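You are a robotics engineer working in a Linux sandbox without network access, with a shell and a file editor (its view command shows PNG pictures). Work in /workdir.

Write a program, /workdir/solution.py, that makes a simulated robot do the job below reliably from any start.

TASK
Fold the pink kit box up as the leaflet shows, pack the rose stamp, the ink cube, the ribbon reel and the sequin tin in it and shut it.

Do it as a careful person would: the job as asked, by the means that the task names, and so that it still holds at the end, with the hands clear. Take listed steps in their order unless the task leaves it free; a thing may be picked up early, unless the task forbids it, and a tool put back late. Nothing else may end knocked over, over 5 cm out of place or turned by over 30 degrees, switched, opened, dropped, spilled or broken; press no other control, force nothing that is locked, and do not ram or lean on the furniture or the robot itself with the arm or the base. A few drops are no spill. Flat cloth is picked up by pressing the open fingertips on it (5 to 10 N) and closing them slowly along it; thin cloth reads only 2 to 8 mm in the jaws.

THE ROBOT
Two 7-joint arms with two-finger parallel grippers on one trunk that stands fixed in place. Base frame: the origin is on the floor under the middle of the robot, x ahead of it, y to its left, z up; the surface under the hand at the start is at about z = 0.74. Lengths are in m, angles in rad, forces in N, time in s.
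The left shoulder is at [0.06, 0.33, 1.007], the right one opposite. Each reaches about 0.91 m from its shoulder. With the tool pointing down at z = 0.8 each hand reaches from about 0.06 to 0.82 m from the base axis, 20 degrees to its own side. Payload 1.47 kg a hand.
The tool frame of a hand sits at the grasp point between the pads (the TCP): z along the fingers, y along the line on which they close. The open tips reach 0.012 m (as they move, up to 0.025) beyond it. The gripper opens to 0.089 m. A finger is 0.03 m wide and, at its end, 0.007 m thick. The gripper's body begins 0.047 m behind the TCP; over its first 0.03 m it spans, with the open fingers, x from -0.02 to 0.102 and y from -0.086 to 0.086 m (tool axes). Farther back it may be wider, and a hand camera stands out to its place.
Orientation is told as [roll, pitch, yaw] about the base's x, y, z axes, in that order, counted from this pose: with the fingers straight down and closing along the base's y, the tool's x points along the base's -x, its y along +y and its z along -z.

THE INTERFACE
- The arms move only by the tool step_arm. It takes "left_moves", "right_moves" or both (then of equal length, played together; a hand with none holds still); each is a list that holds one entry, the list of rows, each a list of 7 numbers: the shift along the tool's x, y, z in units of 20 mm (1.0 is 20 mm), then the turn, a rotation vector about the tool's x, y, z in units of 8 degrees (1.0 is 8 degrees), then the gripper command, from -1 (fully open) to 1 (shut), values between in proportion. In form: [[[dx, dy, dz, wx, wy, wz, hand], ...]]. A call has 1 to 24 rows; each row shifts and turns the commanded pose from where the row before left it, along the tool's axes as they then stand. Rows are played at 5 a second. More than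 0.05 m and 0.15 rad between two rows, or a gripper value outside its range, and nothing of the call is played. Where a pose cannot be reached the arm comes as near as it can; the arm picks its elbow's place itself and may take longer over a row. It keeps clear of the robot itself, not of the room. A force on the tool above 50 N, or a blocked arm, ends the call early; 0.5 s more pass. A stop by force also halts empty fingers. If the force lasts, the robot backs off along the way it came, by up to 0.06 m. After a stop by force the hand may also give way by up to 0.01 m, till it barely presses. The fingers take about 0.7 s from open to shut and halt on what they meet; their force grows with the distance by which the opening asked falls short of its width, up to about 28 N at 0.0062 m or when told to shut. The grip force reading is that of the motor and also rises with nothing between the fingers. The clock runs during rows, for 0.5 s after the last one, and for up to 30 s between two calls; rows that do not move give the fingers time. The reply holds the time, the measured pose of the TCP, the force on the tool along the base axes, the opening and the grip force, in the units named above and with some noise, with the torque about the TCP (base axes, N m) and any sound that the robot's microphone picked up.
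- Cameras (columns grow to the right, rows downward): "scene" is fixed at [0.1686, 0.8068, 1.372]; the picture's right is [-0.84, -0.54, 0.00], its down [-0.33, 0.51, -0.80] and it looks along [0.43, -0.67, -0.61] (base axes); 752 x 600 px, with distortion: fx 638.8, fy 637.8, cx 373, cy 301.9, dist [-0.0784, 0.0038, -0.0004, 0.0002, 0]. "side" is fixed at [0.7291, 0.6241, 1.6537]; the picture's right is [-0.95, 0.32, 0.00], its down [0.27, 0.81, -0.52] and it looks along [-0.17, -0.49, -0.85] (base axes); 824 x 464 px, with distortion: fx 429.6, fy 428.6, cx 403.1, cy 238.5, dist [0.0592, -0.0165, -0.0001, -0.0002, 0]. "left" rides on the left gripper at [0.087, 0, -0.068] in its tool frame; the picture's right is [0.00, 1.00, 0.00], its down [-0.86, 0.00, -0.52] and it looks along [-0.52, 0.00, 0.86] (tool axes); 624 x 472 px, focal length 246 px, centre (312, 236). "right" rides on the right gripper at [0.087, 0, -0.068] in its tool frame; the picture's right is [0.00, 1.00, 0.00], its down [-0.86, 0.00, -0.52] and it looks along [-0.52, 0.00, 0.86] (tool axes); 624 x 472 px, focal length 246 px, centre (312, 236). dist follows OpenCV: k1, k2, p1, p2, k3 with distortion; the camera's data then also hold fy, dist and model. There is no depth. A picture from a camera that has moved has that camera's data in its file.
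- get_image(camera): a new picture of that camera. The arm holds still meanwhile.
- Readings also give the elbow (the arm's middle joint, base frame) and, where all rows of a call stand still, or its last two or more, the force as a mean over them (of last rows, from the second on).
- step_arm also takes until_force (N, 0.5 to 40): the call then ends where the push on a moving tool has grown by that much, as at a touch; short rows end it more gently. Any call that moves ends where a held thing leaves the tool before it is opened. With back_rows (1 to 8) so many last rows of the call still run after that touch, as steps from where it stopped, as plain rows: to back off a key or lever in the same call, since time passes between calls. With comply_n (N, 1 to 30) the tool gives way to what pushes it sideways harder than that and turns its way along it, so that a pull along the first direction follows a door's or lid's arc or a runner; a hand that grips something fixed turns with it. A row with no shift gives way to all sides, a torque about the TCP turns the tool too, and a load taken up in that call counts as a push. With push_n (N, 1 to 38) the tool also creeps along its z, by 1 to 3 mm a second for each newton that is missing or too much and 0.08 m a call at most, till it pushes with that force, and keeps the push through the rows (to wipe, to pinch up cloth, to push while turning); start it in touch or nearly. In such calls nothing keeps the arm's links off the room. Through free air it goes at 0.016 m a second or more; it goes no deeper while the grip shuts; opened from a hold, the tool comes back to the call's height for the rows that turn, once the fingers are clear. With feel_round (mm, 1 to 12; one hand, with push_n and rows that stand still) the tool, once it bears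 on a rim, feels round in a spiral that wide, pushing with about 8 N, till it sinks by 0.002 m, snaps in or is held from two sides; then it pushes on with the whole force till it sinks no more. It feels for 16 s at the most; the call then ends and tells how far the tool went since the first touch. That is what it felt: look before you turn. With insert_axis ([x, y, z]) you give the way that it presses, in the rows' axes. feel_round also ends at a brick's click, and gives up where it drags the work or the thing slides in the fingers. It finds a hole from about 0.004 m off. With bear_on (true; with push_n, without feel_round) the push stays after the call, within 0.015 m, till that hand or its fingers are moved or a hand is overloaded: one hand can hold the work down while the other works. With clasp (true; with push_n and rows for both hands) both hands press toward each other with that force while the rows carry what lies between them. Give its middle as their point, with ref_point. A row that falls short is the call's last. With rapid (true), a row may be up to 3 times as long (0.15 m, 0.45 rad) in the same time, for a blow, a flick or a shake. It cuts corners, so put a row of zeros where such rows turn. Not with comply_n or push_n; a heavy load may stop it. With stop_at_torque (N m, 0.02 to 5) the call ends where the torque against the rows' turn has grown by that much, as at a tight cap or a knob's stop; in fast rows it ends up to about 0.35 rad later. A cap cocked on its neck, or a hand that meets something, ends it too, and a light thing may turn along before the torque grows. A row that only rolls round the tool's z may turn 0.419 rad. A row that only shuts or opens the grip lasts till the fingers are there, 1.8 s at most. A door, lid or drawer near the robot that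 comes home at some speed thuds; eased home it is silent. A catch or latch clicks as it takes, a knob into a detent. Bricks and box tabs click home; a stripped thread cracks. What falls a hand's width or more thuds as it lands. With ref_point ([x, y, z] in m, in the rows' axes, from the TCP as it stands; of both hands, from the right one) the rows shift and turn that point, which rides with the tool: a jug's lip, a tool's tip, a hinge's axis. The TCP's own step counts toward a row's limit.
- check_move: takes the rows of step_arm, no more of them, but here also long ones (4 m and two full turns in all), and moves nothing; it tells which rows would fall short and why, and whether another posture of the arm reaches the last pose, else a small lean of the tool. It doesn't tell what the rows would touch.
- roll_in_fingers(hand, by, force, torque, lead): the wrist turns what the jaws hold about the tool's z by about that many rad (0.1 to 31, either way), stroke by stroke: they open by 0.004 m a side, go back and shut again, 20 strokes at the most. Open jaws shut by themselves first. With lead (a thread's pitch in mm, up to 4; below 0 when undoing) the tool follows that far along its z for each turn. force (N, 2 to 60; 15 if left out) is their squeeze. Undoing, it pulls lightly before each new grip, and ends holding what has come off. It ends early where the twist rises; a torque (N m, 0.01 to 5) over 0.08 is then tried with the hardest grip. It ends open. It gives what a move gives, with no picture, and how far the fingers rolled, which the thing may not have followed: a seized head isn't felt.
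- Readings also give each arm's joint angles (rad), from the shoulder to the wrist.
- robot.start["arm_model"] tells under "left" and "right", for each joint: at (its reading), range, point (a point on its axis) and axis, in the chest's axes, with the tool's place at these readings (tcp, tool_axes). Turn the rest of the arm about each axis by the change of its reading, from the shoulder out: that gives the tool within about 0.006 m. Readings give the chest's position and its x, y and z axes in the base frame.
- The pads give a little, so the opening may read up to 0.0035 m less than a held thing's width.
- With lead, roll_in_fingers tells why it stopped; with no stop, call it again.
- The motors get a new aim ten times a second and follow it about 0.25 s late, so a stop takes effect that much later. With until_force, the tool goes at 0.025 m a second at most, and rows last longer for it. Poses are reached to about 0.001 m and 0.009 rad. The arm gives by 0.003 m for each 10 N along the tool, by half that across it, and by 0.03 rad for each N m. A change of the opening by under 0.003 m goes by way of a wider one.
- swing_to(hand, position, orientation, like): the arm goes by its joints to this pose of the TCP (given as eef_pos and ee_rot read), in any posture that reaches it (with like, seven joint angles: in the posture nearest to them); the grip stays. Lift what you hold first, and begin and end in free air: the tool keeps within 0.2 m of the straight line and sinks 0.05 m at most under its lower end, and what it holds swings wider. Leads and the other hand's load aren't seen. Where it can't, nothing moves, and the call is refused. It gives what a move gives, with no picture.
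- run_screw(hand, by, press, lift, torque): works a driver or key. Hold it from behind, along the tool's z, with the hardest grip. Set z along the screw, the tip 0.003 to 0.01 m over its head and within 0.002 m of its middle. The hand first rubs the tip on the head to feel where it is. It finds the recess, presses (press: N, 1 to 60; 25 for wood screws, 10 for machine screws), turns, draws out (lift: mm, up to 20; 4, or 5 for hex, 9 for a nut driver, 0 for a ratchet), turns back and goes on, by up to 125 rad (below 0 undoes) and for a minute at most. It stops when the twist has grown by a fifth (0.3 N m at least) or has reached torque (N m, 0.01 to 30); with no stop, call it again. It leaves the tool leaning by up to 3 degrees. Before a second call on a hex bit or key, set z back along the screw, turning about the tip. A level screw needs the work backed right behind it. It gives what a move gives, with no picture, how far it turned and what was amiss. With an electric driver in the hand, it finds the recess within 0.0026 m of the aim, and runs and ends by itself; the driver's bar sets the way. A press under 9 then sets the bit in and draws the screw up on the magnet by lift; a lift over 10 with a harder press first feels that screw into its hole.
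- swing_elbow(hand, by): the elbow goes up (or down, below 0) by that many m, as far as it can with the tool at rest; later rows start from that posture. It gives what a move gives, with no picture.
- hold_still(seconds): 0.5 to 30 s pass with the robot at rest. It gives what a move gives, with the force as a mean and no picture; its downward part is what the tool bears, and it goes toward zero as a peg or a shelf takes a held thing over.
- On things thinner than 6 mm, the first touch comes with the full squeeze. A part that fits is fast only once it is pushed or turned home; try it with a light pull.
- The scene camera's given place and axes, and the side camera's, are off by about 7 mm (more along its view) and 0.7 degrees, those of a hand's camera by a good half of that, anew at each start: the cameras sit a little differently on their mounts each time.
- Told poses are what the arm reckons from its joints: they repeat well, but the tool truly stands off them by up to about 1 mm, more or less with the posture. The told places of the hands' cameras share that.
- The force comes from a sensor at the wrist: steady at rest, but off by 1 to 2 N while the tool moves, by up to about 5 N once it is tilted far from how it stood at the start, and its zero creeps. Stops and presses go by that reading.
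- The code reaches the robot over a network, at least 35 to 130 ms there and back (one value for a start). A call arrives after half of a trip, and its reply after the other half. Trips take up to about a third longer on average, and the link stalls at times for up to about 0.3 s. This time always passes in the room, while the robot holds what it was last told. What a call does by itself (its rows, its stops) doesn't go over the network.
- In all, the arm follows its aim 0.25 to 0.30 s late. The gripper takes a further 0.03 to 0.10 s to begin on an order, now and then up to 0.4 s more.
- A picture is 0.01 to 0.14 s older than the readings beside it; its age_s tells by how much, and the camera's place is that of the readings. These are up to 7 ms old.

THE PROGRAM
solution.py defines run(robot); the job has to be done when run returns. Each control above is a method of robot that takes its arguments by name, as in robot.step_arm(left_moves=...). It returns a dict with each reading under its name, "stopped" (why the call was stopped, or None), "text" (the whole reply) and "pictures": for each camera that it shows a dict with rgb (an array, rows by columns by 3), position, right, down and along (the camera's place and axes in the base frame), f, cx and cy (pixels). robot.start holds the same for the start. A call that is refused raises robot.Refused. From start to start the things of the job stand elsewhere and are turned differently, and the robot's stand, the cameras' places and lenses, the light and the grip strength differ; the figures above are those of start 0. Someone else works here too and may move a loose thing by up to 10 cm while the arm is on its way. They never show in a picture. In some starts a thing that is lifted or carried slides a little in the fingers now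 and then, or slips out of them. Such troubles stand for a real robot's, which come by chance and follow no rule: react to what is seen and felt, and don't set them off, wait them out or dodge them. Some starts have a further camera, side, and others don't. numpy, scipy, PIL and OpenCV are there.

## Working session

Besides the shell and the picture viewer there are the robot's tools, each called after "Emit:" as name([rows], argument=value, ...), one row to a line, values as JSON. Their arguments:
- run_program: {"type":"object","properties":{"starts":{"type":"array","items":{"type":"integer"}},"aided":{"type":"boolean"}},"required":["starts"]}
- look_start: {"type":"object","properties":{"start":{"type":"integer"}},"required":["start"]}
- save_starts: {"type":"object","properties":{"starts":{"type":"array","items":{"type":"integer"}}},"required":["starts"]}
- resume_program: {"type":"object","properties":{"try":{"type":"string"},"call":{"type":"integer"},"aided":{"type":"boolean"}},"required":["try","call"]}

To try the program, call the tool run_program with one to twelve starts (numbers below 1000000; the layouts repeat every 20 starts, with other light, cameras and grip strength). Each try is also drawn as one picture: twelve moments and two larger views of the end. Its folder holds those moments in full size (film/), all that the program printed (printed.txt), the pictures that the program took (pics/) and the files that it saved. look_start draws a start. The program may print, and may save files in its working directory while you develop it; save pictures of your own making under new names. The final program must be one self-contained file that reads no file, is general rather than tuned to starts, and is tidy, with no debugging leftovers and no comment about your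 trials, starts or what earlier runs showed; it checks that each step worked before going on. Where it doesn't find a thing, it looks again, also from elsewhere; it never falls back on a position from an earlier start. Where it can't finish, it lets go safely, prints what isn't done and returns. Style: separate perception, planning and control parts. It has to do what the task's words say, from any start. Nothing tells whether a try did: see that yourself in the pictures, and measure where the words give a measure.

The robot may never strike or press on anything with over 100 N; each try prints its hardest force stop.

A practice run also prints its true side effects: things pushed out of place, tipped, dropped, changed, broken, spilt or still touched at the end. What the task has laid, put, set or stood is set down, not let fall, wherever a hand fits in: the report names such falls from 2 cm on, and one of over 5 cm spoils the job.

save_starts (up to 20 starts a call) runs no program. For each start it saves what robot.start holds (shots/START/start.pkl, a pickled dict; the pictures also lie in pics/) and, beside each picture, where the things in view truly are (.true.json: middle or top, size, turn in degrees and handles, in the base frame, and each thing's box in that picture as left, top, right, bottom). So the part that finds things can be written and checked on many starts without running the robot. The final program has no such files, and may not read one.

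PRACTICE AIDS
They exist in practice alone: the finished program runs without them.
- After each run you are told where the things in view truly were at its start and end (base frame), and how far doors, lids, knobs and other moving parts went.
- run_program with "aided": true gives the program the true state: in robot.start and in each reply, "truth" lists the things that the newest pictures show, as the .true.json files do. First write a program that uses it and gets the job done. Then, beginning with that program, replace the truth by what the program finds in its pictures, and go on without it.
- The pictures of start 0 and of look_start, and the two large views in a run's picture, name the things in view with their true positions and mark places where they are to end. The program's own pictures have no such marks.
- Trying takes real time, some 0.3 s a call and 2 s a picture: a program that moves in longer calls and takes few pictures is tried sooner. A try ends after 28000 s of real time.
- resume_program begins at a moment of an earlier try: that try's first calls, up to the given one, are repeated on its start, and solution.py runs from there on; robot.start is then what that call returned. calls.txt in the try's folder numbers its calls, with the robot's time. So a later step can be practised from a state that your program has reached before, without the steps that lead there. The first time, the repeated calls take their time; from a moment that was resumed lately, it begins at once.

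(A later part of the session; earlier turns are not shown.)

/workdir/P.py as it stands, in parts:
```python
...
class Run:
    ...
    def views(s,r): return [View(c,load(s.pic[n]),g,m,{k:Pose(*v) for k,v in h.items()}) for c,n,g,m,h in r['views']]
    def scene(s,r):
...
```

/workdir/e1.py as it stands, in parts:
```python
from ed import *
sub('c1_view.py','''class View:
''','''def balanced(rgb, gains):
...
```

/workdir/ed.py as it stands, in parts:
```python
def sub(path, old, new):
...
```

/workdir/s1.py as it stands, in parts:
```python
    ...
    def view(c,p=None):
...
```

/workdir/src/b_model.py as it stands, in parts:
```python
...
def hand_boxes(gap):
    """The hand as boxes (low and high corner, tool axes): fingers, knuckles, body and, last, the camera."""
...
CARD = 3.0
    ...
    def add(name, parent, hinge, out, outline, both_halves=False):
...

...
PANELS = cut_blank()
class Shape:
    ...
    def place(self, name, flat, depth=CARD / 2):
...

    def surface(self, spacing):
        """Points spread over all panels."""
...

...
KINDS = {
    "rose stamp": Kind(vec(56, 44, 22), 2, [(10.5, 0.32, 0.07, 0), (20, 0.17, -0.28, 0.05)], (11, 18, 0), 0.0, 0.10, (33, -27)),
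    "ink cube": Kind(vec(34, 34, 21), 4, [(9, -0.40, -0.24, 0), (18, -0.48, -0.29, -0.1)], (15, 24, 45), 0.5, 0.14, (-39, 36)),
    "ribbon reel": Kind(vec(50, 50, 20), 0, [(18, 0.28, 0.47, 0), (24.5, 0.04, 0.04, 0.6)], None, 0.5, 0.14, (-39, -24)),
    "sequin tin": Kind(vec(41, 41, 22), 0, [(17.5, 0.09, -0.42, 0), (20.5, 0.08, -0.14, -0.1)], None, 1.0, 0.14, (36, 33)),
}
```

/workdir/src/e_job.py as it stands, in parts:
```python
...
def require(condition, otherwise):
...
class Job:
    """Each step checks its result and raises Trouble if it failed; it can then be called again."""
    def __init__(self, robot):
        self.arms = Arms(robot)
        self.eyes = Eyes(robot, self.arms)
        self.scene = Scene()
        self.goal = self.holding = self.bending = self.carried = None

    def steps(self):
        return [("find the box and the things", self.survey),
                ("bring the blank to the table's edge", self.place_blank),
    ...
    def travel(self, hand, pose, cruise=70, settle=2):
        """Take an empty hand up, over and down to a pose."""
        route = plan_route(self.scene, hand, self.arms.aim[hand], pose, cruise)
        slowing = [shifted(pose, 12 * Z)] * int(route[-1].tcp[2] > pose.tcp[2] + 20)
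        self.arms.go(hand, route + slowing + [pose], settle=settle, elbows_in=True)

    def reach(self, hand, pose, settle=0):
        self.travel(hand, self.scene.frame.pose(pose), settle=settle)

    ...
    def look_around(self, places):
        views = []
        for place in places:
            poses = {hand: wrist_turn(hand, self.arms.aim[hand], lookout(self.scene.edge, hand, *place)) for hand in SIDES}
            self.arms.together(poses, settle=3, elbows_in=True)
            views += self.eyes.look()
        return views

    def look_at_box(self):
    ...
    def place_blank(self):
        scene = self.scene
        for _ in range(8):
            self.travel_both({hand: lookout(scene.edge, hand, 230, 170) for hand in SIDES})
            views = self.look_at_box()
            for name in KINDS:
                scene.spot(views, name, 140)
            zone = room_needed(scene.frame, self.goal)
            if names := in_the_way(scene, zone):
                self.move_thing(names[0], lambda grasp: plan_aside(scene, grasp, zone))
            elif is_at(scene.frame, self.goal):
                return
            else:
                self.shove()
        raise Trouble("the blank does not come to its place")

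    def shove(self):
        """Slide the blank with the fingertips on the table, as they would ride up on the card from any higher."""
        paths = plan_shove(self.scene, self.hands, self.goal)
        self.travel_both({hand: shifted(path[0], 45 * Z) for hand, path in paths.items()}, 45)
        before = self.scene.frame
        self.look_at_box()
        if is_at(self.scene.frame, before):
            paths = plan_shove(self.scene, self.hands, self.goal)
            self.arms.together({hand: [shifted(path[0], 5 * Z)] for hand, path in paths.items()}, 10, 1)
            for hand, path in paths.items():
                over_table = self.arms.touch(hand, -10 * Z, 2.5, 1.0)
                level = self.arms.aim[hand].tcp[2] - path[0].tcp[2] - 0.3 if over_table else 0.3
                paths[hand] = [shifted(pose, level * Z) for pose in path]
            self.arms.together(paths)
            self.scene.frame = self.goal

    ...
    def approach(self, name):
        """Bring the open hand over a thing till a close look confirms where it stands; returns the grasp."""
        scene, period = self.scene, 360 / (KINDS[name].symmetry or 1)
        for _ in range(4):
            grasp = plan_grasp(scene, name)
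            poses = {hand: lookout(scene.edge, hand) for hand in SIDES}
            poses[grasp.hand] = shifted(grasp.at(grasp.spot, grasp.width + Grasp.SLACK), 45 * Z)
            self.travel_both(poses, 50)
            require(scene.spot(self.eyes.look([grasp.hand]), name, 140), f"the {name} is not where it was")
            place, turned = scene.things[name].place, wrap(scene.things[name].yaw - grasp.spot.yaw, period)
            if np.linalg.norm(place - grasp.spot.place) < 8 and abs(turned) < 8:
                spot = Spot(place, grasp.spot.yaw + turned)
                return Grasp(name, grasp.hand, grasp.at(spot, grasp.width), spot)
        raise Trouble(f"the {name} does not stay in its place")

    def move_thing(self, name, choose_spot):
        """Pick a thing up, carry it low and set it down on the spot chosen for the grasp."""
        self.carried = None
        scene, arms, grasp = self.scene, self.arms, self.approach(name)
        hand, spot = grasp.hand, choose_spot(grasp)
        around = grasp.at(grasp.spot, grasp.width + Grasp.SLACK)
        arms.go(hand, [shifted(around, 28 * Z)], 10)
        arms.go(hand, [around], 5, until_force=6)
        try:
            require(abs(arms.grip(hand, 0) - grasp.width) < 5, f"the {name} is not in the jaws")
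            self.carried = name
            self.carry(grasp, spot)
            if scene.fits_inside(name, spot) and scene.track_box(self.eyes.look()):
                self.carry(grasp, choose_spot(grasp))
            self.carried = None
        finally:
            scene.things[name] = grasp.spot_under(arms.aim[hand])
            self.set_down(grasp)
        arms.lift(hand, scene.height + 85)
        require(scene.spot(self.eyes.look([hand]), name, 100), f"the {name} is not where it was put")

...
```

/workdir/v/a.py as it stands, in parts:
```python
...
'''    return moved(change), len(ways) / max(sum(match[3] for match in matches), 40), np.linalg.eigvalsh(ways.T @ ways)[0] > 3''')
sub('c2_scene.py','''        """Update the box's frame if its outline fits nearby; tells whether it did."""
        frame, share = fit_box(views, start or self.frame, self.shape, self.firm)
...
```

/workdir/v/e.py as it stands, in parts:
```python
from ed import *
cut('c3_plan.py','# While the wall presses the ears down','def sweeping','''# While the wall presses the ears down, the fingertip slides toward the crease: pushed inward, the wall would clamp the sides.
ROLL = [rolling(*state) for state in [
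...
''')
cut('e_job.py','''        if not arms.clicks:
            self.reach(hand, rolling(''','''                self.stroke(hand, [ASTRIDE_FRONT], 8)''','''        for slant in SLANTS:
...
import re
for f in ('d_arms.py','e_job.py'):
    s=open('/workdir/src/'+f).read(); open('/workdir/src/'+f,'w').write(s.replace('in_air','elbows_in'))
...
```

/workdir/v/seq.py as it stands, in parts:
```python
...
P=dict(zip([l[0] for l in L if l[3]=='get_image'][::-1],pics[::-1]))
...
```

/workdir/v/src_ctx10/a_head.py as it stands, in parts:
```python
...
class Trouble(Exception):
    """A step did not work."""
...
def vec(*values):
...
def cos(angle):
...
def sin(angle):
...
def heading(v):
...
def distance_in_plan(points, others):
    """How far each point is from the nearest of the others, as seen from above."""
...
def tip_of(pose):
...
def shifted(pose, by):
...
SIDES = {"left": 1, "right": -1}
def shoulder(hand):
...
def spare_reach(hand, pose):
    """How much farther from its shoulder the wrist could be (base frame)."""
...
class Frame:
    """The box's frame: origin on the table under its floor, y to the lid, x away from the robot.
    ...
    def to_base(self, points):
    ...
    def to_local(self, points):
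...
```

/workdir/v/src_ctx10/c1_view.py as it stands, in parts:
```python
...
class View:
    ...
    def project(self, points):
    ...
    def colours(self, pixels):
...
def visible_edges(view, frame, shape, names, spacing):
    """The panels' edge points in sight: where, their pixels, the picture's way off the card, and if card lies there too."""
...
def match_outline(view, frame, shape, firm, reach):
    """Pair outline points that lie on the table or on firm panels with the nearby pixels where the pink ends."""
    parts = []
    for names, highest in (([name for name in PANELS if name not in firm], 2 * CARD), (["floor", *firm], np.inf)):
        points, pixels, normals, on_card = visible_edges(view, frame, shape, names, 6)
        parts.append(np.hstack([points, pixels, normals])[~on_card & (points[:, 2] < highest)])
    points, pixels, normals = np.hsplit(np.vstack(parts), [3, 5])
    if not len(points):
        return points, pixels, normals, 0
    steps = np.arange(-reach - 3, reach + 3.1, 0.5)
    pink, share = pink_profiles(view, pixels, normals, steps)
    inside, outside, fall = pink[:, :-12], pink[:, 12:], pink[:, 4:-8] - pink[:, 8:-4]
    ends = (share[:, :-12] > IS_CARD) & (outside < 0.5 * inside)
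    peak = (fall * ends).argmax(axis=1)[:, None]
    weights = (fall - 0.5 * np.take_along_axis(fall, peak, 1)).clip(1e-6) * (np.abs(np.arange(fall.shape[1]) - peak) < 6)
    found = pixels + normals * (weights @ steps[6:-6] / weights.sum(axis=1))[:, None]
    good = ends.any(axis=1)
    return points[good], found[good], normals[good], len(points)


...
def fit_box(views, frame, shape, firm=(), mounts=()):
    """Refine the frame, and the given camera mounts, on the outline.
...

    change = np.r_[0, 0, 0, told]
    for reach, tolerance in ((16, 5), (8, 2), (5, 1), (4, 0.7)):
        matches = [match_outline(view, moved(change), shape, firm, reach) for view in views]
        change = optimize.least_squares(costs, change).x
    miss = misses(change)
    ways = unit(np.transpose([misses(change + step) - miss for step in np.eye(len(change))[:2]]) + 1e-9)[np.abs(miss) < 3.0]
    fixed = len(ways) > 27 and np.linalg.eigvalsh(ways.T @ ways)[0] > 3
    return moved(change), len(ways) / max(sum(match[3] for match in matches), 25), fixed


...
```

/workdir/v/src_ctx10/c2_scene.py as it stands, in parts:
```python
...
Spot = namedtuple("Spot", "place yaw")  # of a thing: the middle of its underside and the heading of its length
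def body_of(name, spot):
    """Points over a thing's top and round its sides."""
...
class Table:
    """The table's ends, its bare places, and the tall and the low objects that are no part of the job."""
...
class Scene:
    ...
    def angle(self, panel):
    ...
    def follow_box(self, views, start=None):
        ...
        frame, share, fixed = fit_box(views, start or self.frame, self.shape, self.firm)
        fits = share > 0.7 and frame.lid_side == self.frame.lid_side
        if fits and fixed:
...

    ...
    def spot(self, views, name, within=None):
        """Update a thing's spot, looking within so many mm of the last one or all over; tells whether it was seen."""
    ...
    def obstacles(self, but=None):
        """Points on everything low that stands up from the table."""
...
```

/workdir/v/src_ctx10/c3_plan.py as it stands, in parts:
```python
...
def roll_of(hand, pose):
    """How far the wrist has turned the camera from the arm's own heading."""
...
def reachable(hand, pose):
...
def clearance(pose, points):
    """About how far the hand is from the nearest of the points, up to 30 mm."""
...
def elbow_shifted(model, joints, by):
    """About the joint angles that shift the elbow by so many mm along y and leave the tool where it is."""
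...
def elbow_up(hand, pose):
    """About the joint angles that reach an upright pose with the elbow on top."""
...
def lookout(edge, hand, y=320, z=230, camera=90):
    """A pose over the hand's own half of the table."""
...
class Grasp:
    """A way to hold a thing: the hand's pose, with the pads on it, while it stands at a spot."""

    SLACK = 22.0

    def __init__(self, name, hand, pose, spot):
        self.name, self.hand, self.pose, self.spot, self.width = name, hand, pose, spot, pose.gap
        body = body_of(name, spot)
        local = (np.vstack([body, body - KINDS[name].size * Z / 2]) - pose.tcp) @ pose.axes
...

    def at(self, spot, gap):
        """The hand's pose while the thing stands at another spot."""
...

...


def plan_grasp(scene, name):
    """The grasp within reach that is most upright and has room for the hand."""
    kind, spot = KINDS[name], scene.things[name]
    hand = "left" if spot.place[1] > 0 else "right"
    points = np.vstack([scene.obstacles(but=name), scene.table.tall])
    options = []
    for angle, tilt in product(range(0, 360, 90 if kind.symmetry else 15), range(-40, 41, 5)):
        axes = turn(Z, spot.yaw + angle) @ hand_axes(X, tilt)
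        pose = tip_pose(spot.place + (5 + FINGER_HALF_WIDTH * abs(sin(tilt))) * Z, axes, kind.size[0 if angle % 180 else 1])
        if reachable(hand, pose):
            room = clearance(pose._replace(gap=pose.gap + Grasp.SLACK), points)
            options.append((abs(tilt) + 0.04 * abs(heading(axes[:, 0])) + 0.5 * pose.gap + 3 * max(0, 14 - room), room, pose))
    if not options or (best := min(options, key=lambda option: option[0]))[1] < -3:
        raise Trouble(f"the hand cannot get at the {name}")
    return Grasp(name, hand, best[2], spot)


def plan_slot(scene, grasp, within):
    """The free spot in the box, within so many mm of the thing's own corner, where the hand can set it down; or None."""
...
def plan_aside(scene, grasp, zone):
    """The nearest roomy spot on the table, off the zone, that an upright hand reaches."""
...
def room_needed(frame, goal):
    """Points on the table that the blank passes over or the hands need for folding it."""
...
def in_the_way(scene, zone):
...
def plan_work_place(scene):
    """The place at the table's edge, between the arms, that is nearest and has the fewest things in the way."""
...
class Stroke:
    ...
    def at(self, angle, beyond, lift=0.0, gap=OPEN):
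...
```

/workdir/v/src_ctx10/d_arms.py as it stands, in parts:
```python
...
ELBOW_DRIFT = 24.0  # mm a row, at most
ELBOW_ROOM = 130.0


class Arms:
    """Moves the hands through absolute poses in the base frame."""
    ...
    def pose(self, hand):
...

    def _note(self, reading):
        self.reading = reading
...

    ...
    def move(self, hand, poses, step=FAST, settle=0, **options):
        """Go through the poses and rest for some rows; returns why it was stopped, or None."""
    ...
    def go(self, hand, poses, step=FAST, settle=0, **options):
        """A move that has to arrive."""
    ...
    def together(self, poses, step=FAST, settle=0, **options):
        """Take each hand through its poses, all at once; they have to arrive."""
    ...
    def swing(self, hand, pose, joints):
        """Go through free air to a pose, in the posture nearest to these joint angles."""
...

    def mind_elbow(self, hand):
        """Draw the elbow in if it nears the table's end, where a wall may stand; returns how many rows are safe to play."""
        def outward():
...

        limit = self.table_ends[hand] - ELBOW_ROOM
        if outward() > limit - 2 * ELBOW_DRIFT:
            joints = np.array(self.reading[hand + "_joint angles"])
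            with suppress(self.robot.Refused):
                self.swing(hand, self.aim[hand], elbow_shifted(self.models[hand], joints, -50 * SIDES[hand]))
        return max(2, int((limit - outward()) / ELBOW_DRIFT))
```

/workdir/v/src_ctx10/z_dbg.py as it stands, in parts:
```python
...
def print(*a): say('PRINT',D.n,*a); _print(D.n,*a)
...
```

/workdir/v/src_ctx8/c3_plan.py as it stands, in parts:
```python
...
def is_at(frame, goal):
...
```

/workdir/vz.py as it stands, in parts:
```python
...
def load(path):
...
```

```bash
cd /workdir && nproc && cat > v/mc.py <<'E'
from P import *
from multiprocessing import Pool
RUNS={}
for d in sorted(glob.glob('/workdir/runs/0[56]*/log.pkl')):
    n=d.split('/')[-2]
    if n>'059' and 17 in pickle.load(open(d,'rb'))[1] and 14 in pickle.load(open(d,'rb'))[1]: RUNS[int(n.split('start')[1])%20]=n
def cases(lay,N):
    R=Run(RUNS[lay]); rng=np.random.default_rng(lay)
    for i,name in enumerate(KINDS):
        k=0
        while k<N:
            S=R.scene(R.marks[14+i]); sp=S.things[name]; a=rng.uniform(0,360)
            sp=Spot(sp.place+rng.uniform(50,100)*vec(cos(a),sin(a),0),sp.yaw+rng.uniform(-15,15)); b=body_of(name,sp)
            if S.edge.to_local(b)[:,0].min()<10 or distance_in_plan(b,np.vstack([S.obstacles(but=name),S.table.tall])).min()<8 or np.linalg.norm(np.abs(sp.place[:2])-(60,330))>770: continue
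            S.things[name]=sp; k+=1; yield S,name
def one(lay):
    out=[]
    for S,name in cases(lay,int(sys.argv[1])):
        sp=S.things[name]; b=body_of(name,sp)
        near={o.split()[1]:distance_in_plan(b,body_of(o,s)).min() for o,s in S.things.items() if o!=name}; near['tall']=distance_in_plan(b,S.table.tall).min(); near['box']=distance_in_plan(b,S.frame.to_base(S.shape.surface(8))).min()
        if len(S.table.low): near['low']=distance_in_plan(b,S.table.low).min()
        desc=f"L{lay} {name.split()[1]} {sp.place[:2].round()} "+' '.join(f'{k}:{v:.0f}' for k,v in near.items() if v<60)
        try: g=plan_grasp(S,name); r='ok'
        except Trouble: r='nograsp'
        if r=='ok':
            try: r='ok' if plan_slot(S,g,14) else (plan_aside(S,g,S.frame.to_base(S.shape.surface(15))) and 'aside')
            except Trouble: r='noplace'
        out.append((r,desc))
    return out
if __name__=='__main__':
    print(sorted(RUNS))
    res=sum(Pool().map(one,sorted(RUNS)),[])
    from collections import Counter
    print(Counter(r for r,_ in res))
    for r,d in [e for e in res if e[0] not in('ok','aside')][:60]: print(r,d)
E
time ./py v/mc.py 10
```

```text
2
[0, 1, 2, 3, 4, 5, 6, 7, 8, 9, 10, 11, 12, 13, 14, 15, 16, 17, 18, 19]
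Counter({'ok': 791, 'aside': 6, 'nograsp': 3})
nograsp L0 tin [747. 327.] tall:14
nograsp L2 cube [649. 215.] tall:10
nograsp L10 stamp [ 819. -262.] tall:20
real	1m44.002s
user	3m6.922s
sys	0m9.530s
```

```bash
cd /workdir && cat ed.py && ./py - <<'E'
from ed import *
sub('c3_plan.py','''    """A way to hold a thing: the hand's pose, with the pads on it, while it stands at a spot."""

    SLACK = 22.0

    def __init__(self, name, hand, pose, spot):
        self.name, self.hand, self.pose, self.spot, self.width = name, hand, pose, spot, pose.gap
''','''    """A way to hold a thing: the hand's pose, with the pads on it, while it stands at a spot, and the opening to come with."""

    def __init__(self, name, hand, pose, spot, opening):
        self.name, self.hand, self.pose, self.spot = name, hand, pose, spot
        self.width, self.opening = pose.gap, opening
''')
sub('c3_plan.py','''    """The grasp within reach that is most upright and has room for the hand."""''','''    """The grasp within reach that is most upright and has room for the hand; or None."""''')
sub('c3_plan.py','''        if reachable(hand, pose):
            room = clearance(pose._replace(gap=pose.gap + Grasp.SLACK), points)
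            options.append((abs(tilt) + 0.04 * abs(heading(axes[:, 0])) + 0.5 * pose.gap + 3 * max(0, 14 - room), room, pose))
    if not options or (best := min(options, key=lambda option: option[0]))[1] < -3:
        raise Trouble(f"the hand cannot get at the {name}")
    return Grasp(name, hand, best[2], spot)
''','''        awkward = abs(tilt) + 0.04 * abs(heading(axes[:, 0])) + 0.5 * pose.gap
        for slack in (22, 11) if reachable(hand, pose) else ():
            if (room := clearance(pose._replace(gap=pose.gap + slack), points)) > -3:
                options.append((awkward + np.interp(room, [-3, 2, 14], [80, 36, 0]) - 2 * slack, pose, spot, pose.gap + slack))
    return Grasp(name, hand, *min(options, key=lambda option: option[0])[1:]) if options else None


def blocking(scene, name):
    """The neighbour to take away first if the hand cannot get at a thing; or None."""
    apart = {other: np.linalg.norm(spot.place - scene.things[name].place) for other, spot in scene.things.items() if other != name}
    nearest = min(apart, key=apart.get)
    return nearest if apart[nearest] < 90 and not plan_grasp(scene, name) and plan_grasp(scene, nearest) else None
''')
sub('e_job.py','''            grasp = plan_grasp(scene, name)
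            poses = {hand: lookout(scene.edge, hand) for hand in SIDES}
            poses[grasp.hand] = shifted(grasp.at(grasp.spot, grasp.width + Grasp.SLACK), 45 * Z)''','''            require(grasp := plan_grasp(scene, name), f"the hand cannot get at the {name}")
            poses = {hand: lookout(scene.edge, hand) for hand in SIDES}
            poses[grasp.hand] = shifted(grasp.at(grasp.spot, grasp.opening), 45 * Z)''')
sub('e_job.py','grasp.at(spot, grasp.width), spot)','grasp.at(spot, grasp.width), spot, grasp.opening)')
sub('e_job.py','around = grasp.at(grasp.spot, grasp.width + Grasp.SLACK)','around = grasp.at(grasp.spot, grasp.opening)')
sub('e_job.py','''        self.carried = None
        scene, arms, grasp =''','''        self.carried = None
        if neighbour := blocking(self.scene, name):
            self.set_aside(neighbour)
        scene, arms, grasp =''')
sub('e_job.py','''            zone = room_needed(scene.frame, self.goal)
            if names := in_the_way(scene, zone):
                self.move_thing(names[0], lambda grasp: plan_aside(scene, grasp, zone))
''','''            if names := in_the_way(scene, room_needed(scene.frame, self.goal)):
                self.set_aside(names[0])
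''')
sub('e_job.py','''    def shove(self):
''','''    def set_aside(self, name):
        zone = room_needed(self.scene.frame, self.goal)
        self.move_thing(name, lambda grasp: plan_aside(self.scene, grasp, zone))

    def shove(self):
''')
# posture
sub('d_arms.py','''ELBOW_ROOM = 130.0
''','''ELBOW_ROOM = 140.0
''')
sub('d_arms.py','''    def _note(self, reading):''','''    def joints(self, hand):
        return np.array(self.reading[hand + "_joint angles"])

    def _note(self, reading):''')
sub('d_arms.py','''    def mind_elbow(self, hand):''','''    def unwind(self, hand):
        """Bring the elbow back on top if the shoulder has wound up, since it would then throw the elbow sideways."""
        if abs(self.joints(hand)[2]) > 0.5:
            with suppress(self.robot.Refused):
                self.swing(hand, self.aim[hand], elbow_up(hand, self.aim[hand]))

    def mind_elbow(self, hand):''')
sub('d_arms.py','''        if outward() > limit - 2 * ELBOW_DRIFT:
            joints = np.array(self.reading[hand + "_joint angles"])
            with suppress(self.robot.Refused):
                self.swing(hand, self.aim[hand], elbow_shifted(self.models[hand], joints, -50 * SIDES[hand]))''','''        if outward() > max(limit - 2 * ELBOW_DRIFT, abs(shoulder(hand)[1]) + 10):
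            with suppress(self.robot.Refused):
                self.swing(hand, self.aim[hand], elbow_shifted(self.models[hand], self.joints(hand), -50 * SIDES[hand]))''')
sub('e_job.py','''        self.arms.go(hand, route + slowing + [pose], settle=settle, elbows_in=True)
''','''        self.arms.go(hand, route + slowing + [pose], settle=settle, elbows_in=True)
        if tip_of(pose)[2] > self.scene.height + 100:
            self.arms.unwind(hand)
''')
sub('e_job.py','''            self.arms.together(poses, settle=3, elbows_in=True)
''','''            self.arms.together(poses, settle=3, elbows_in=True)
            for hand in SIDES:
                self.arms.unwind(hand)
''')
E
cat > v/share.py <<'E'
from P import *
from multiprocessing import Pool
def parts(V,f,S):
    tot=fnd=ok=white=0
    for v in V:
        p,fo,nr,n=match_outline(v,f,S.shape,S.firm,4); tot+=n; fnd+=len(p)
        if len(p): ok+=(np.abs(((v.project(f.to_base(p))-fo)*nr).sum(1))<3).sum()
        for names,highest in (([n for n in PANELS if n not in S.firm],2*CARD),(["floor",*S.firm],np.inf)):
            p,px,nr,oc=visible_edges(v,f,S.shape,names,6); k=~oc&(p[:,2]<highest)
            if k.any(): white+=(v.colours((px-3*nr)[k][None])[0].min(1)>215).sum()
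    return tot,fnd,ok,white
def one(n):
    R=Run(n); rng=np.random.default_rng(1); out=[]; done=set()
    for r in R.log:
        if r['kind']!='track' or r['n'] in done or len(r['views'])>2: continue
        done.add(r['n']); V=R.views(r); S=R.scene(r); f,q,fx=fit_box(V,S.frame,S.shape,S.firm)
        st=max(i for i,m in R.marks.items() if m['n']<r['n'])
        out.append((n,r['n'],st,1,fx,*parts(V,f,S)))
        a=rng.uniform(0,360); g=Frame(f.origin+rng.uniform(30,100)*vec(cos(a),sin(a),0),f.yaw+rng.uniform(-10,10),f.lid_side)
        h,q,fx=fit_box(V,g,S.shape,S.firm)
        if not is_at(h,f): out.append((n,r['n'],st,0,fx,*parts(V,h,S)))
    return out
if __name__=='__main__':
    res=sum(Pool(2).map(one,['067_start214','067_start215','067_start217']+[d.split('/')[-1] for d in sorted(glob.glob('runs/065*'))][:7],1),[])
    pickle.dump(res,open('v/share.pkl','wb'))
    A=np.array([r[2:] for r in res],float); st,tr,fx,tot,fnd,ok,wh=A.T
    for nm,s in (('old',ok/np.maximum(tot,25)),('white',ok/np.maximum(tot-wh,25)),('found+white',fnd/np.maximum(tot-wh,25))):
        print(nm,'true',np.sort(s[tr==1])[:12].round(2),'false',np.sort(s[tr==0])[::-1][:12].round(2),(tr==1).sum(),(tr==0).sum())
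E
time ./py v/share.py
```

```text
def sub(path, old, new):
    path='/workdir/src/'+path; s=open(path).read(); assert s.count(old)==1,(path,old[:60],s.count(old)); open(path,'w').write(s.replace(old,new))
def cut(path, a, b, new):
    "replace from the start of a up to (not including) b"
    path='/workdir/src/'+path; s=open(path).read(); assert s.count(a)==1,(path,a,s.count(a)); i=s.index(a); j=s.index(b,i+1) if b else len(s); open(path,'w').write(s[:i]+new+s[j:])
old true [0.28 0.28 0.28 0.32 0.36 0.36 0.36 0.4  0.4  0.4  0.43 0.44] false [0.74 0.74 0.72 0.66 0.65 0.65 0.63 0.59 0.54 0.53 0.53 0.52] 375 317
white true [0.28 0.28 0.28 0.32 0.36 0.36 0.36 0.4  0.4  0.4  0.43 0.44] false [0.74 0.74 0.72 0.66 0.65 0.65 0.63 0.59 0.54 0.53 0.53 0.52] 375 317
found+white true [0.32 0.32 0.36 0.36 0.36 0.36 0.4  0.4  0.4  0.4  0.44 0.44] false [0.81 0.78 0.74 0.69 0.69 0.69 0.65 0.61 0.6  0.56 0.56 0.54] 375 317
real	1m58.824s
user	3m36.670s
sys	0m0.706s
```

```bash
cd /workdir && ./py - <<'E'
import pickle,numpy as np
res=pickle.load(open('v/share.pkl','rb'))
A=np.array([r[2:] for r in res],float); st,tr,fx,tot,fnd,ok,wh=A.T
for s_ in np.unique(st):
    k=(st==s_)
    o=f'{s_:2.0f} n{(k&(tr==1)).sum():3d} tot{tot[k&(tr==1)].min():4.0f} '
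    for nm,s in (('old',ok/np.maximum(tot,25)),('f+w',fnd/np.maximum(tot-wh,25))):
        o+=f' {nm} T{np.sort(s[k&(tr==1)])[:3].round(2)} F{np.sort(s[k&(tr==0)])[::-1][:2].round(2)}'
    print(o)
for r in res:
    if r[0]=='067_start214' and r[3]: print(r)
E
for d in runs/065_* runs/067_start21[57]; do echo -n "$(basename $d): "; awk '/^STEP/{s=$2} /^FIT/{ if ($2==p) printf "s%s:%s ",s,q; p=$2; q=$4}' $d/log.txt; echo; done
```

```text
 1 n 46 tot  99  old T[0.6  0.61 0.68] F[0.37 0.34] f+w T[0.95 0.96 0.96] F[0.41 0.38]
 2 n 27 tot 115  old T[0.88 0.88 0.89] F[0.51 0.47] f+w T[0.93 0.93 0.94] F[0.56 0.52]
 3 n 27 tot  67  old T[0.75 0.77 0.77] F[0.48 0.43] f+w T[0.8  0.83 0.84] F[0.52 0.49]
 4 n 27 tot  77  old T[0.8 0.8 0.8] F[0.21 0.19] f+w T[0.88 0.89 0.9 ] F[0.33 0.3 ]
 5 n 18 tot  85  old T[0.8  0.82 0.83] F[0.32 0.15] f+w T[0.88 0.89 0.9 ] F[0.37 0.31]
 6 n 27 tot  58  old T[0.84 0.88 0.88] F[0.43 0.39] f+w T[0.9 0.9 0.9] F[0.44 0.44]
 7 n 18 tot  64  old T[0.88 0.9  0.9 ] F[0.29 0.24] f+w T[0.9  0.91 0.92] F[0.43 0.33]
 8 n 18 tot  12  old T[0.28 0.36 0.36] F[0.27 0.08] f+w T[0.32 0.36 0.36] F[0.39 0.14]
 9 n  9 tot  12  old T[0.28 0.28 0.36] F[0.04 0.  ] f+w T[0.32 0.36 0.36] F[0.07 0.  ]
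10 n 27 tot  75  old T[0.86 0.93 0.94] F[0.25 0.22] f+w T[0.97 0.98 0.98] F[0.35 0.31]
11 n 27 tot  51  old T[0.85 0.87 0.95] F[0.28 0.19] f+w T[0.9  0.95 0.95] F[0.35 0.24]
12 n 27 tot  12  old T[0.32 0.44 0.44] F[0.74 0.66] f+w T[0.4  0.52 0.52] F[0.81 0.69]
13 n 27 tot  58  old T[0.54 0.75 0.76] F[0.65 0.65] f+w T[0.84 0.88 0.88] F[0.69 0.69]
14 n  9 tot  37  old T[0.43 0.97 0.98] F[0.74 0.59] f+w T[0.97 0.98 0.98] F[0.78 0.61]
15 n  9 tot  36  old T[0.88 0.93 0.94] F[0.52 0.34] f+w T[0.9  0.94 1.  ] F[0.53 0.34]
16 n  9 tot  25  old T[0.82 0.94 0.97] F[0.53 0.52] f+w T[0.94 0.96 1.  ] F[0.54 0.53]
17 n  9 tot  93  old T[0.92 0.97 0.97] F[0.72 0.48] f+w T[0.98 0.98 0.98] F[0.74 0.6 ]
18 n  7 tot  80  old T[0.9  0.95 0.98] F[0.54 0.32] f+w T[0.98 0.99 0.99] F[0.56 0.38]
19 n  7 tot 116  old T[0.79 0.84 0.87] F[0.34 0.3 ] f+w T[0.94 0.95 0.95] F[0.42 0.31]
('067_start214', 93, 1, 1, np.True_, 301, 234, np.int64(234), np.int64(101))
('067_start214', 144, 1, 1, np.True_, 302, 205, np.int64(205), np.int64(106))
('067_start214', 210, 1, 1, np.True_, 301, 241, np.int64(241), np.int64(89))
('067_start214', 256, 1, 1, np.True_, 302, 220, np.int64(220), np.int64(103))
('067_start214', 266, 1, 1, np.True_, 103, 82, np.int64(62), np.int64(25))
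('067_start214', 332, 1, 1, np.True_, 320, 264, np.int64(264), np.int64(90))
('067_start214', 344, 1, 1, np.True_, 109, 86, np.int64(66), np.int64(30))
065_start102: 
065_start105: 
065_start107: 
065_start111: 
065_start112: 
065_start119: 
065_start123: s14:q0.43 
065_start129: 
065_start130: 
065_start133: 
067_start215: 
067_start217: 
```

```bash
cd /workdir && ./py - <<'E'
from ed import *
sub('c1_view.py','''    """Pair outline points that lie on the table or on firm panels with the nearby pixels where the pink ends."""
''','''    """Pair outline points that lie on the table or on firm panels with the nearby pixels where the pink ends.

    Also returns how many should have been found, which leaves out those where the picture is washed out.
    """
''')
sub('c1_view.py','''    return points[good], found[good], normals[good], len(points)
''','''    washed_out = view.colours((pixels - 3 * normals)[None])[0].min(axis=1) > 215
    return points[good], found[good], normals[good], (good | ~washed_out).sum()
''')
sub('c1_view.py','len(ways) / max(sum(match[3]','len(miss) / max(sum(match[3]')
sub('c2_scene.py','share > 0.7 and','share > 0.72 and')
E
sed -i "s/        try: g=plan_grasp(S,name); r='ok'/        g=plan_grasp(S,name); r='ok' if g else 'blocked' if blocking(S,name) else 'nograsp'; desc+=f' open{g.opening-g.width}' if g else ''/; /except Trouble: r='nograsp'/d" v/mc.py; sed -i "s/if e\[0\] not in('ok','aside')\]/if e[0] not in('ok','aside') or 'open11' in e[1]]/" v/mc.py; time ./py v/mc.py 10; ./py - <<'E'
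from P import *
R=Run('063_start100'); S=R.scene(R.marks[15]); S.things['ink cube']=Spot(vec(734,410,S.height),-23.)
print({k:v.place for k,v in S.things.items()})
for d in (0,4,8):
    S.things['ink cube']=Spot(vec(734-d,410-d,S.height),-23.)
    g=plan_grasp(S,'ink cube'); print(g and (g.opening,g.pose.axes[:,2]),blocking(S,'ink cube'))
E
```

```text
[0, 1, 2, 3, 4, 5, 6, 7, 8, 9, 10, 11, 12, 13, 14, 15, 16, 17, 18, 19]
Counter({'ok': 793, 'aside': 6, 'nograsp': 1})
nograsp L2 cube [649. 215.] tall:10
{'rose stamp': array([526.83, -41.54, 743.64]), 'ink cube': array([734.  , 410.  , 740.64]), 'ribbon reel': array([ 710.  , -351.5 ,  740.64]), 'sequin tin': array([700.  , 366.5 , 740.64])}
(np.float64(56.0), array([ 0.46, -0.2 , -0.87])) None
(np.float64(56.0), array([ 0.59, -0.25, -0.77])) None
(np.float64(56.0), array([ 0.22,  0.53, -0.82])) None
real	2m19.685s
user	4m17.717s
sys	0m7.242s
```

```bash
cd /workdir && ./py - <<'E'
from P import *
R=Run('063_start100'); S=R.scene(R.marks[15])
for d in (0,2,4,8):
    S.things['ink cube']=Spot(vec(734-d,410-d,S.height),-23.); S.things['sequin tin']=Spot(vec(699,368,S.height),0.)
    g=plan_grasp(S,'ink cube'); 
    if not g: print(None,blocking(S,'ink cube')); continue
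    p=g.pose._replace(gap=g.opening); print(g.opening,g.pose.axes[:,2],clearance(p,S.obstacles(but='ink cube')),clearance(p,S.table.tall),[round(clearance(shifted(p,z*Z),S.obstacles(but='ink cube')),1) for z in (5,10,15,20)], plan_slot(S,g,14) is not None)
E
./py v/seq.py 066_start200 395 470
```

```text
56.0 [ 0.46 -0.2  -0.87] -2.756127018540383 -1.3239874962755636 [np.float64(-3.0), np.float64(-3.0), np.float64(0.9), np.float64(5.2)] True
56.0 [ 0.46 -0.2  -0.87] -2.7070523596244946 -0.4063924881243395 [np.float64(-2.7), np.float64(-1.4), np.float64(1.4), np.float64(5.1)] True
56.0 [ 0.46 -0.2  -0.87] -2.7198214583906832 0.5112025200268846 [np.float64(-1.8), np.float64(0.2), np.float64(1.9), np.float64(4.6)] True
56.0 [ 0.22  0.53 -0.82] 3.8101670812434065 -1.7561814891045202 [np.float64(4.1), np.float64(7.0), np.float64(8.4), np.float64(10.5)] True
..
397@651.7 443_left.png [583. 333. 930.]
398@651.8 444_right.png [ 494. -165.  875.].....
404@659.9 451_left.png [585. 334. 930.]
405@660.0 452_right.png [ 496. -163.  802.]..... H411 ............
424@706.1 472_left.png [ 500.  408. 1049.]
425@706.2 473_right.png [ 498. -406. 1050.]......
432@718.8 480_right.png [ 730. -314.  881.]....
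437@729.4 485_left.png [ 500.  408. 1048.]
438@729.6 486_right.png [618. -35. 856.].....
444@737.9 493_right.png [617. -35. 915.].........
454@755.2 503_left.png [757. 549. 879.]................
```

```bash
cd /workdir && ./py - <<'E'
from ed import *
sub('c3_plan.py','''    points = np.vstack([scene.obstacles(but=name), scene.table.tall])
    options = []
''','''    obstacles, options = (scene.obstacles(but=name), scene.table.tall), []
''')
sub('c3_plan.py','''            if (room := clearance(pose._replace(gap=pose.gap + slack), points)) > -3:
                options.append((awkward + np.interp(room, [-3, 2, 14], [80, 36, 0]) - 2 * slack, pose, spot, pose.gap + slack))
''','''            to_low, to_tall = (clearance(pose._replace(gap=pose.gap + slack), points) for points in obstacles)
            if to_low > 0 and to_tall > -3:
                cramped = np.interp([to_low, to_tall], [-3, 3, 14], [80, 33, 0]).sum()
                options.append((awkward + cramped - 2 * slack, pose, spot, pose.gap + slack))
''')
E
./py - <<'E'
from P import *
R=Run('063_start100'); S=R.scene(R.marks[15])
for d in (0,2,4,8):
    S.things['ink cube']=Spot(vec(734-d,410-d,S.height),-23.); S.things['sequin tin']=Spot(vec(699,368,S.height),0.)
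    g=plan_grasp(S,'ink cube'); 
    if not g: print(None,blocking(S,'ink cube')); continue
    p=g.pose._replace(gap=g.opening); print(g.opening,g.pose.axes[:,2],clearance(p,S.obstacles(but='ink cube')),clearance(p,S.table.tall),[round(clearance(shifted(p,z*Z),S.obstacles(but='ink cube')),1) for z in (5,10,15,20)], plan_slot(S,g,14) is not None)
E
time ./py v/mc.py 10
```

```text
None sequin tin
45.0 [ 0.22  0.53 -0.82] 4.899536405959097 -2.5606728667977094 [np.float64(7.1), np.float64(10.0), np.float64(12.8), np.float64(15.7)] True
45.0 [ 0.22  0.53 -0.82] 3.3017488583003427 -1.501125416871382 [np.float64(6.0), np.float64(7.9), np.float64(10.7), np.float64(13.6)] True
56.0 [ 0.22  0.53 -0.82] 3.8101670812434065 -1.7561814891045202 [np.float64(4.1), np.float64(7.0), np.float64(8.4), np.float64(10.5)] True
[0, 1, 2, 3, 4, 5, 6, 7, 8, 9, 10, 11, 12, 13, 14, 15, 16, 17, 18, 19]
Counter({'ok': 791, 'aside': 7, 'nograsp': 1, 'blocked': 1})
nograsp L2 cube [649. 215.] tall:10
blocked L7 stamp [ 790. -388.] reel:12
real	2m24.596s
user	4m25.004s
sys	0m7.571s
```

```bash
cd /workdir
cat > v/dry.py <<'E'
import P
from P import *
from multiprocessing import Pool
import traceback
RUNS={}
for d in sorted(glob.glob('/workdir/runs/0[567]*/log.pkl')):
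    n=d.split('/')[-2]
    if n>'059' and {0,1}<=set(pickle.load(open(d,'rb'))[1]): RUNS[int(n.split('start')[1])%20]=n
M={k:pickle.load(open(f'/workdir/runs/{n}/log.pkl','rb'))[1][1] for k,n in RUNS.items()}
class FA(Arms):
    def __init__(s,aim): s.aim=aim; s.unloaded={}; s.clicks=0; s.log=[]; s.step=0; s.job=None
    def pose(s,h): return s.aim[h]._replace(gap=s.held) if s.aim[h].gap==0 and s.held else s.aim[h]
    held=0
    def force(s,h): return 0*Z
    def play(s,paths,carrying=False,**k):
        for h,p in paths.items(): s.aim[h]=p[-1]; s.log+=[(s.step,h,q,carrying) for q in p]
    def wait(s,t): pass
    def unwind(s,h): pass
    def touch(s,h,by,force,step=2):
        s.move(h,[shifted(s.aim[h],by*0.5)],step); s.clicks+=force==25; return True
    def grip(s,h,gap):
        s.move(h,[s.aim[h]._replace(gap=gap)]); f=sys._getframe(1)
        s.held=f.f_locals['grasp'].width if gap==0 and 'grasp' in f.f_locals else 0
        return s.held or 3
class FE:
    def look(s,c=SIDES): return [None for _ in c]
class FS(Scene):
    def follow_box(s,*a): return True
    def measure(s,v,p): return s.angle(p)
    def spot(s,*a): return True
P.lid_gap=lambda *a:0
def make(seed):
    rng=np.random.default_rng(seed); ks=sorted(M)
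    while 1:
        a,b=rng.choice(ks,2); A,B=M[a],M[b]; S=FS(); t=A['table']; S.table=Table.__new__(Table); S.table.__dict__.update(t); S.edge=Frame(*t['frame'])
        off=lambda m:(t['frame'][0]-m['table']['frame'][0])
        o,yaw,ls=B['frame']; o=o+off(B)+rng.normal(0,15,3)*(1,1,0); yaw+=rng.normal(0,6)
        if rng.random()<0.3: o=o*(1,-1,1); ls=-ls
        S.frame=Frame(o,yaw,ls); card=S.frame.to_base(S.shape.surface(10))
        if S.edge.to_local(card)[:,0].min()<-40 or distance_in_plan(card,S.table.tall).min()<10: continue
        pts=np.vstack([card,S.table.tall,S.table.low])
        for name in KINDS:
            for _ in range(200):
                C=M[rng.choice(ks)]; sp=Spot(C['things'][name][0]+off(C)+rng.normal(0,25,3)*(1,1,0),rng.uniform(-180,180) if KINDS[name].symmetry else 0.); bd=body_of(name,sp)
                if distance_in_plan(bd,pts).min()>15 and S.edge.to_local(bd)[:,0].min()>15 and np.linalg.norm(np.abs(sp.place[:2])-(60,330))<730 and (distance_in_plan(sp.place[None],S.table.roomy)<70): break
            S.things[name]=sp; pts=np.vstack([pts,bd])
        return S,f'#{seed} T{a} e{S.edge.origin[0]:.0f} w{S.table.ends["right"]:.0f} ls{ls}'
CORN=np.array(list(product((0,1),repeat=3)))
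def run1(seed):
    S,d=make(seed); J=Job.__new__(Job); J.scene=S; J.eyes=FE(); J.holding=J.bending=J.carried=None
    J.arms=A=FA({h:lookout(S.edge,h) for h in SIDES}); J.goal=plan_work_place(S); out=[]
    for i,(what,step) in list(enumerate(J.steps()))[1:]:
        A.step=i
        try: step()
        except Trouble as e: out.append(f'FAIL{i}:{e}'); break
        except Exception: out.append('CRASH'+traceback.format_exc()[-300:]); break
    return J,d+f' gy{J.goal.origin[1]:.0f}',out
def one(seed):
    J,d,out=run1(seed); S=J.scene; W={}
    def note(k,v,lim):
        if v<lim: W[k]=min(W.get(k,1e9),v)
    for i,h,p,c in J.arms.log:
        note(f'reach{i}{h[0]}',spare_reach(h,p),0); note(f'roll{i}{h[0]}',170-abs(roll_of(h,p)),0)
        note(f'tall{i}{h[0]}',clearance(p,S.table.tall),-8)
        b=hand_boxes(p.gap)[-3:]; pts=(b[:,:1]+CORN*(b[:,1:]-b[:,:1])).reshape(-1,3)@p.axes.T+p.tcp
        note(f'wall{i}',S.table.ends['right']+pts[:,1].min(),15)
        if c: note(f'high{i}',S.height-tip_of(p)[2],-100)
    return d,out+[f'{k}:{v:.0f}' for k,v in W.items()]
if __name__=='__main__':
    res=Pool(2).map(one,eval(sys.argv[1]),1)
    for d,o in res:
        if o: print(d,*o)
    print(sum(not o for d,o in res),'clean of',len(res))
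E
time ./py v/dry.py "range(80)"
```

```text
#1 T9 e397 w548 ls1 gy-80 wall9:-6
#4 T14 e397 w496 ls1 gy-10 wall9:12
#7 T18 e449 w548 ls1 gy-80 wall9:-6
#8 T14 e397 w496 ls1 gy-80 wall9:-58 tall9r:-34
#12 T9 e397 w548 ls1 gy-80 wall9:-6 wall14:12
#17 T18 e449 w548 ls1 gy-70 wall9:4
#20 T0 e397 w552 ls-1 gy10 wall13:-38 tall13r:-14
#21 T4 e297 w548 ls1 gy-60 wall9:14
#22 T15 e347 w548 ls1 gy-80 wall9:-6
#23 T0 e397 w552 ls1 gy-80 wall9:-2
#27 T0 e397 w552 ls1 gy-80 wall9:-2
#28 T13 e347 w596 ls-1 gy10 wall13:6
#29 T18 e449 w548 ls-1 gy10 wall13:-42 tall13r:-15
#30 T0 e397 w552 ls1 gy-70 wall9:8
#33 T1 e449 w548 ls-1 gy40 wall13:-12
#35 T14 e397 w496 ls1 gy-70 wall9:-48 tall9r:-27 wall16:12
#38 T4 e297 w548 ls1 gy-10 high15:-103
#40 T14 e397 w496 ls1 gy-10 wall9:12
#42 T14 e397 w496 ls1 gy-10 wall9:12
#45 T18 e449 w548 ls1 gy-80 wall9:-6
#46 T15 e347 w548 ls1 gy-80 wall9:-6
#47 T18 e449 w548 ls1 gy-80 wall9:-6
#51 T7 e449 w596 ls-1 gy10 wall13:6
#56 T7 e449 w596 ls-1 gy10 wall13:6
#58 T18 e449 w548 ls1 gy-70 wall9:4
#63 T6 e347 w600 ls1 gy-60 tall15l:-8
#64 T9 e397 w548 ls1 gy-80 wall9:-6
#66 T18 e449 w548 ls-1 gy10 wall13:-42 tall13r:-15 roll15l:-2
#67 T15 e347 w548 ls1 gy-60 wall9:14
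#78 T14 e397 w496 ls1 gy-60 wall9:-38 tall9r:-20
50 clean of 80
real	8m2.996s
user	15m6.325s
sys	0m50.046s
```

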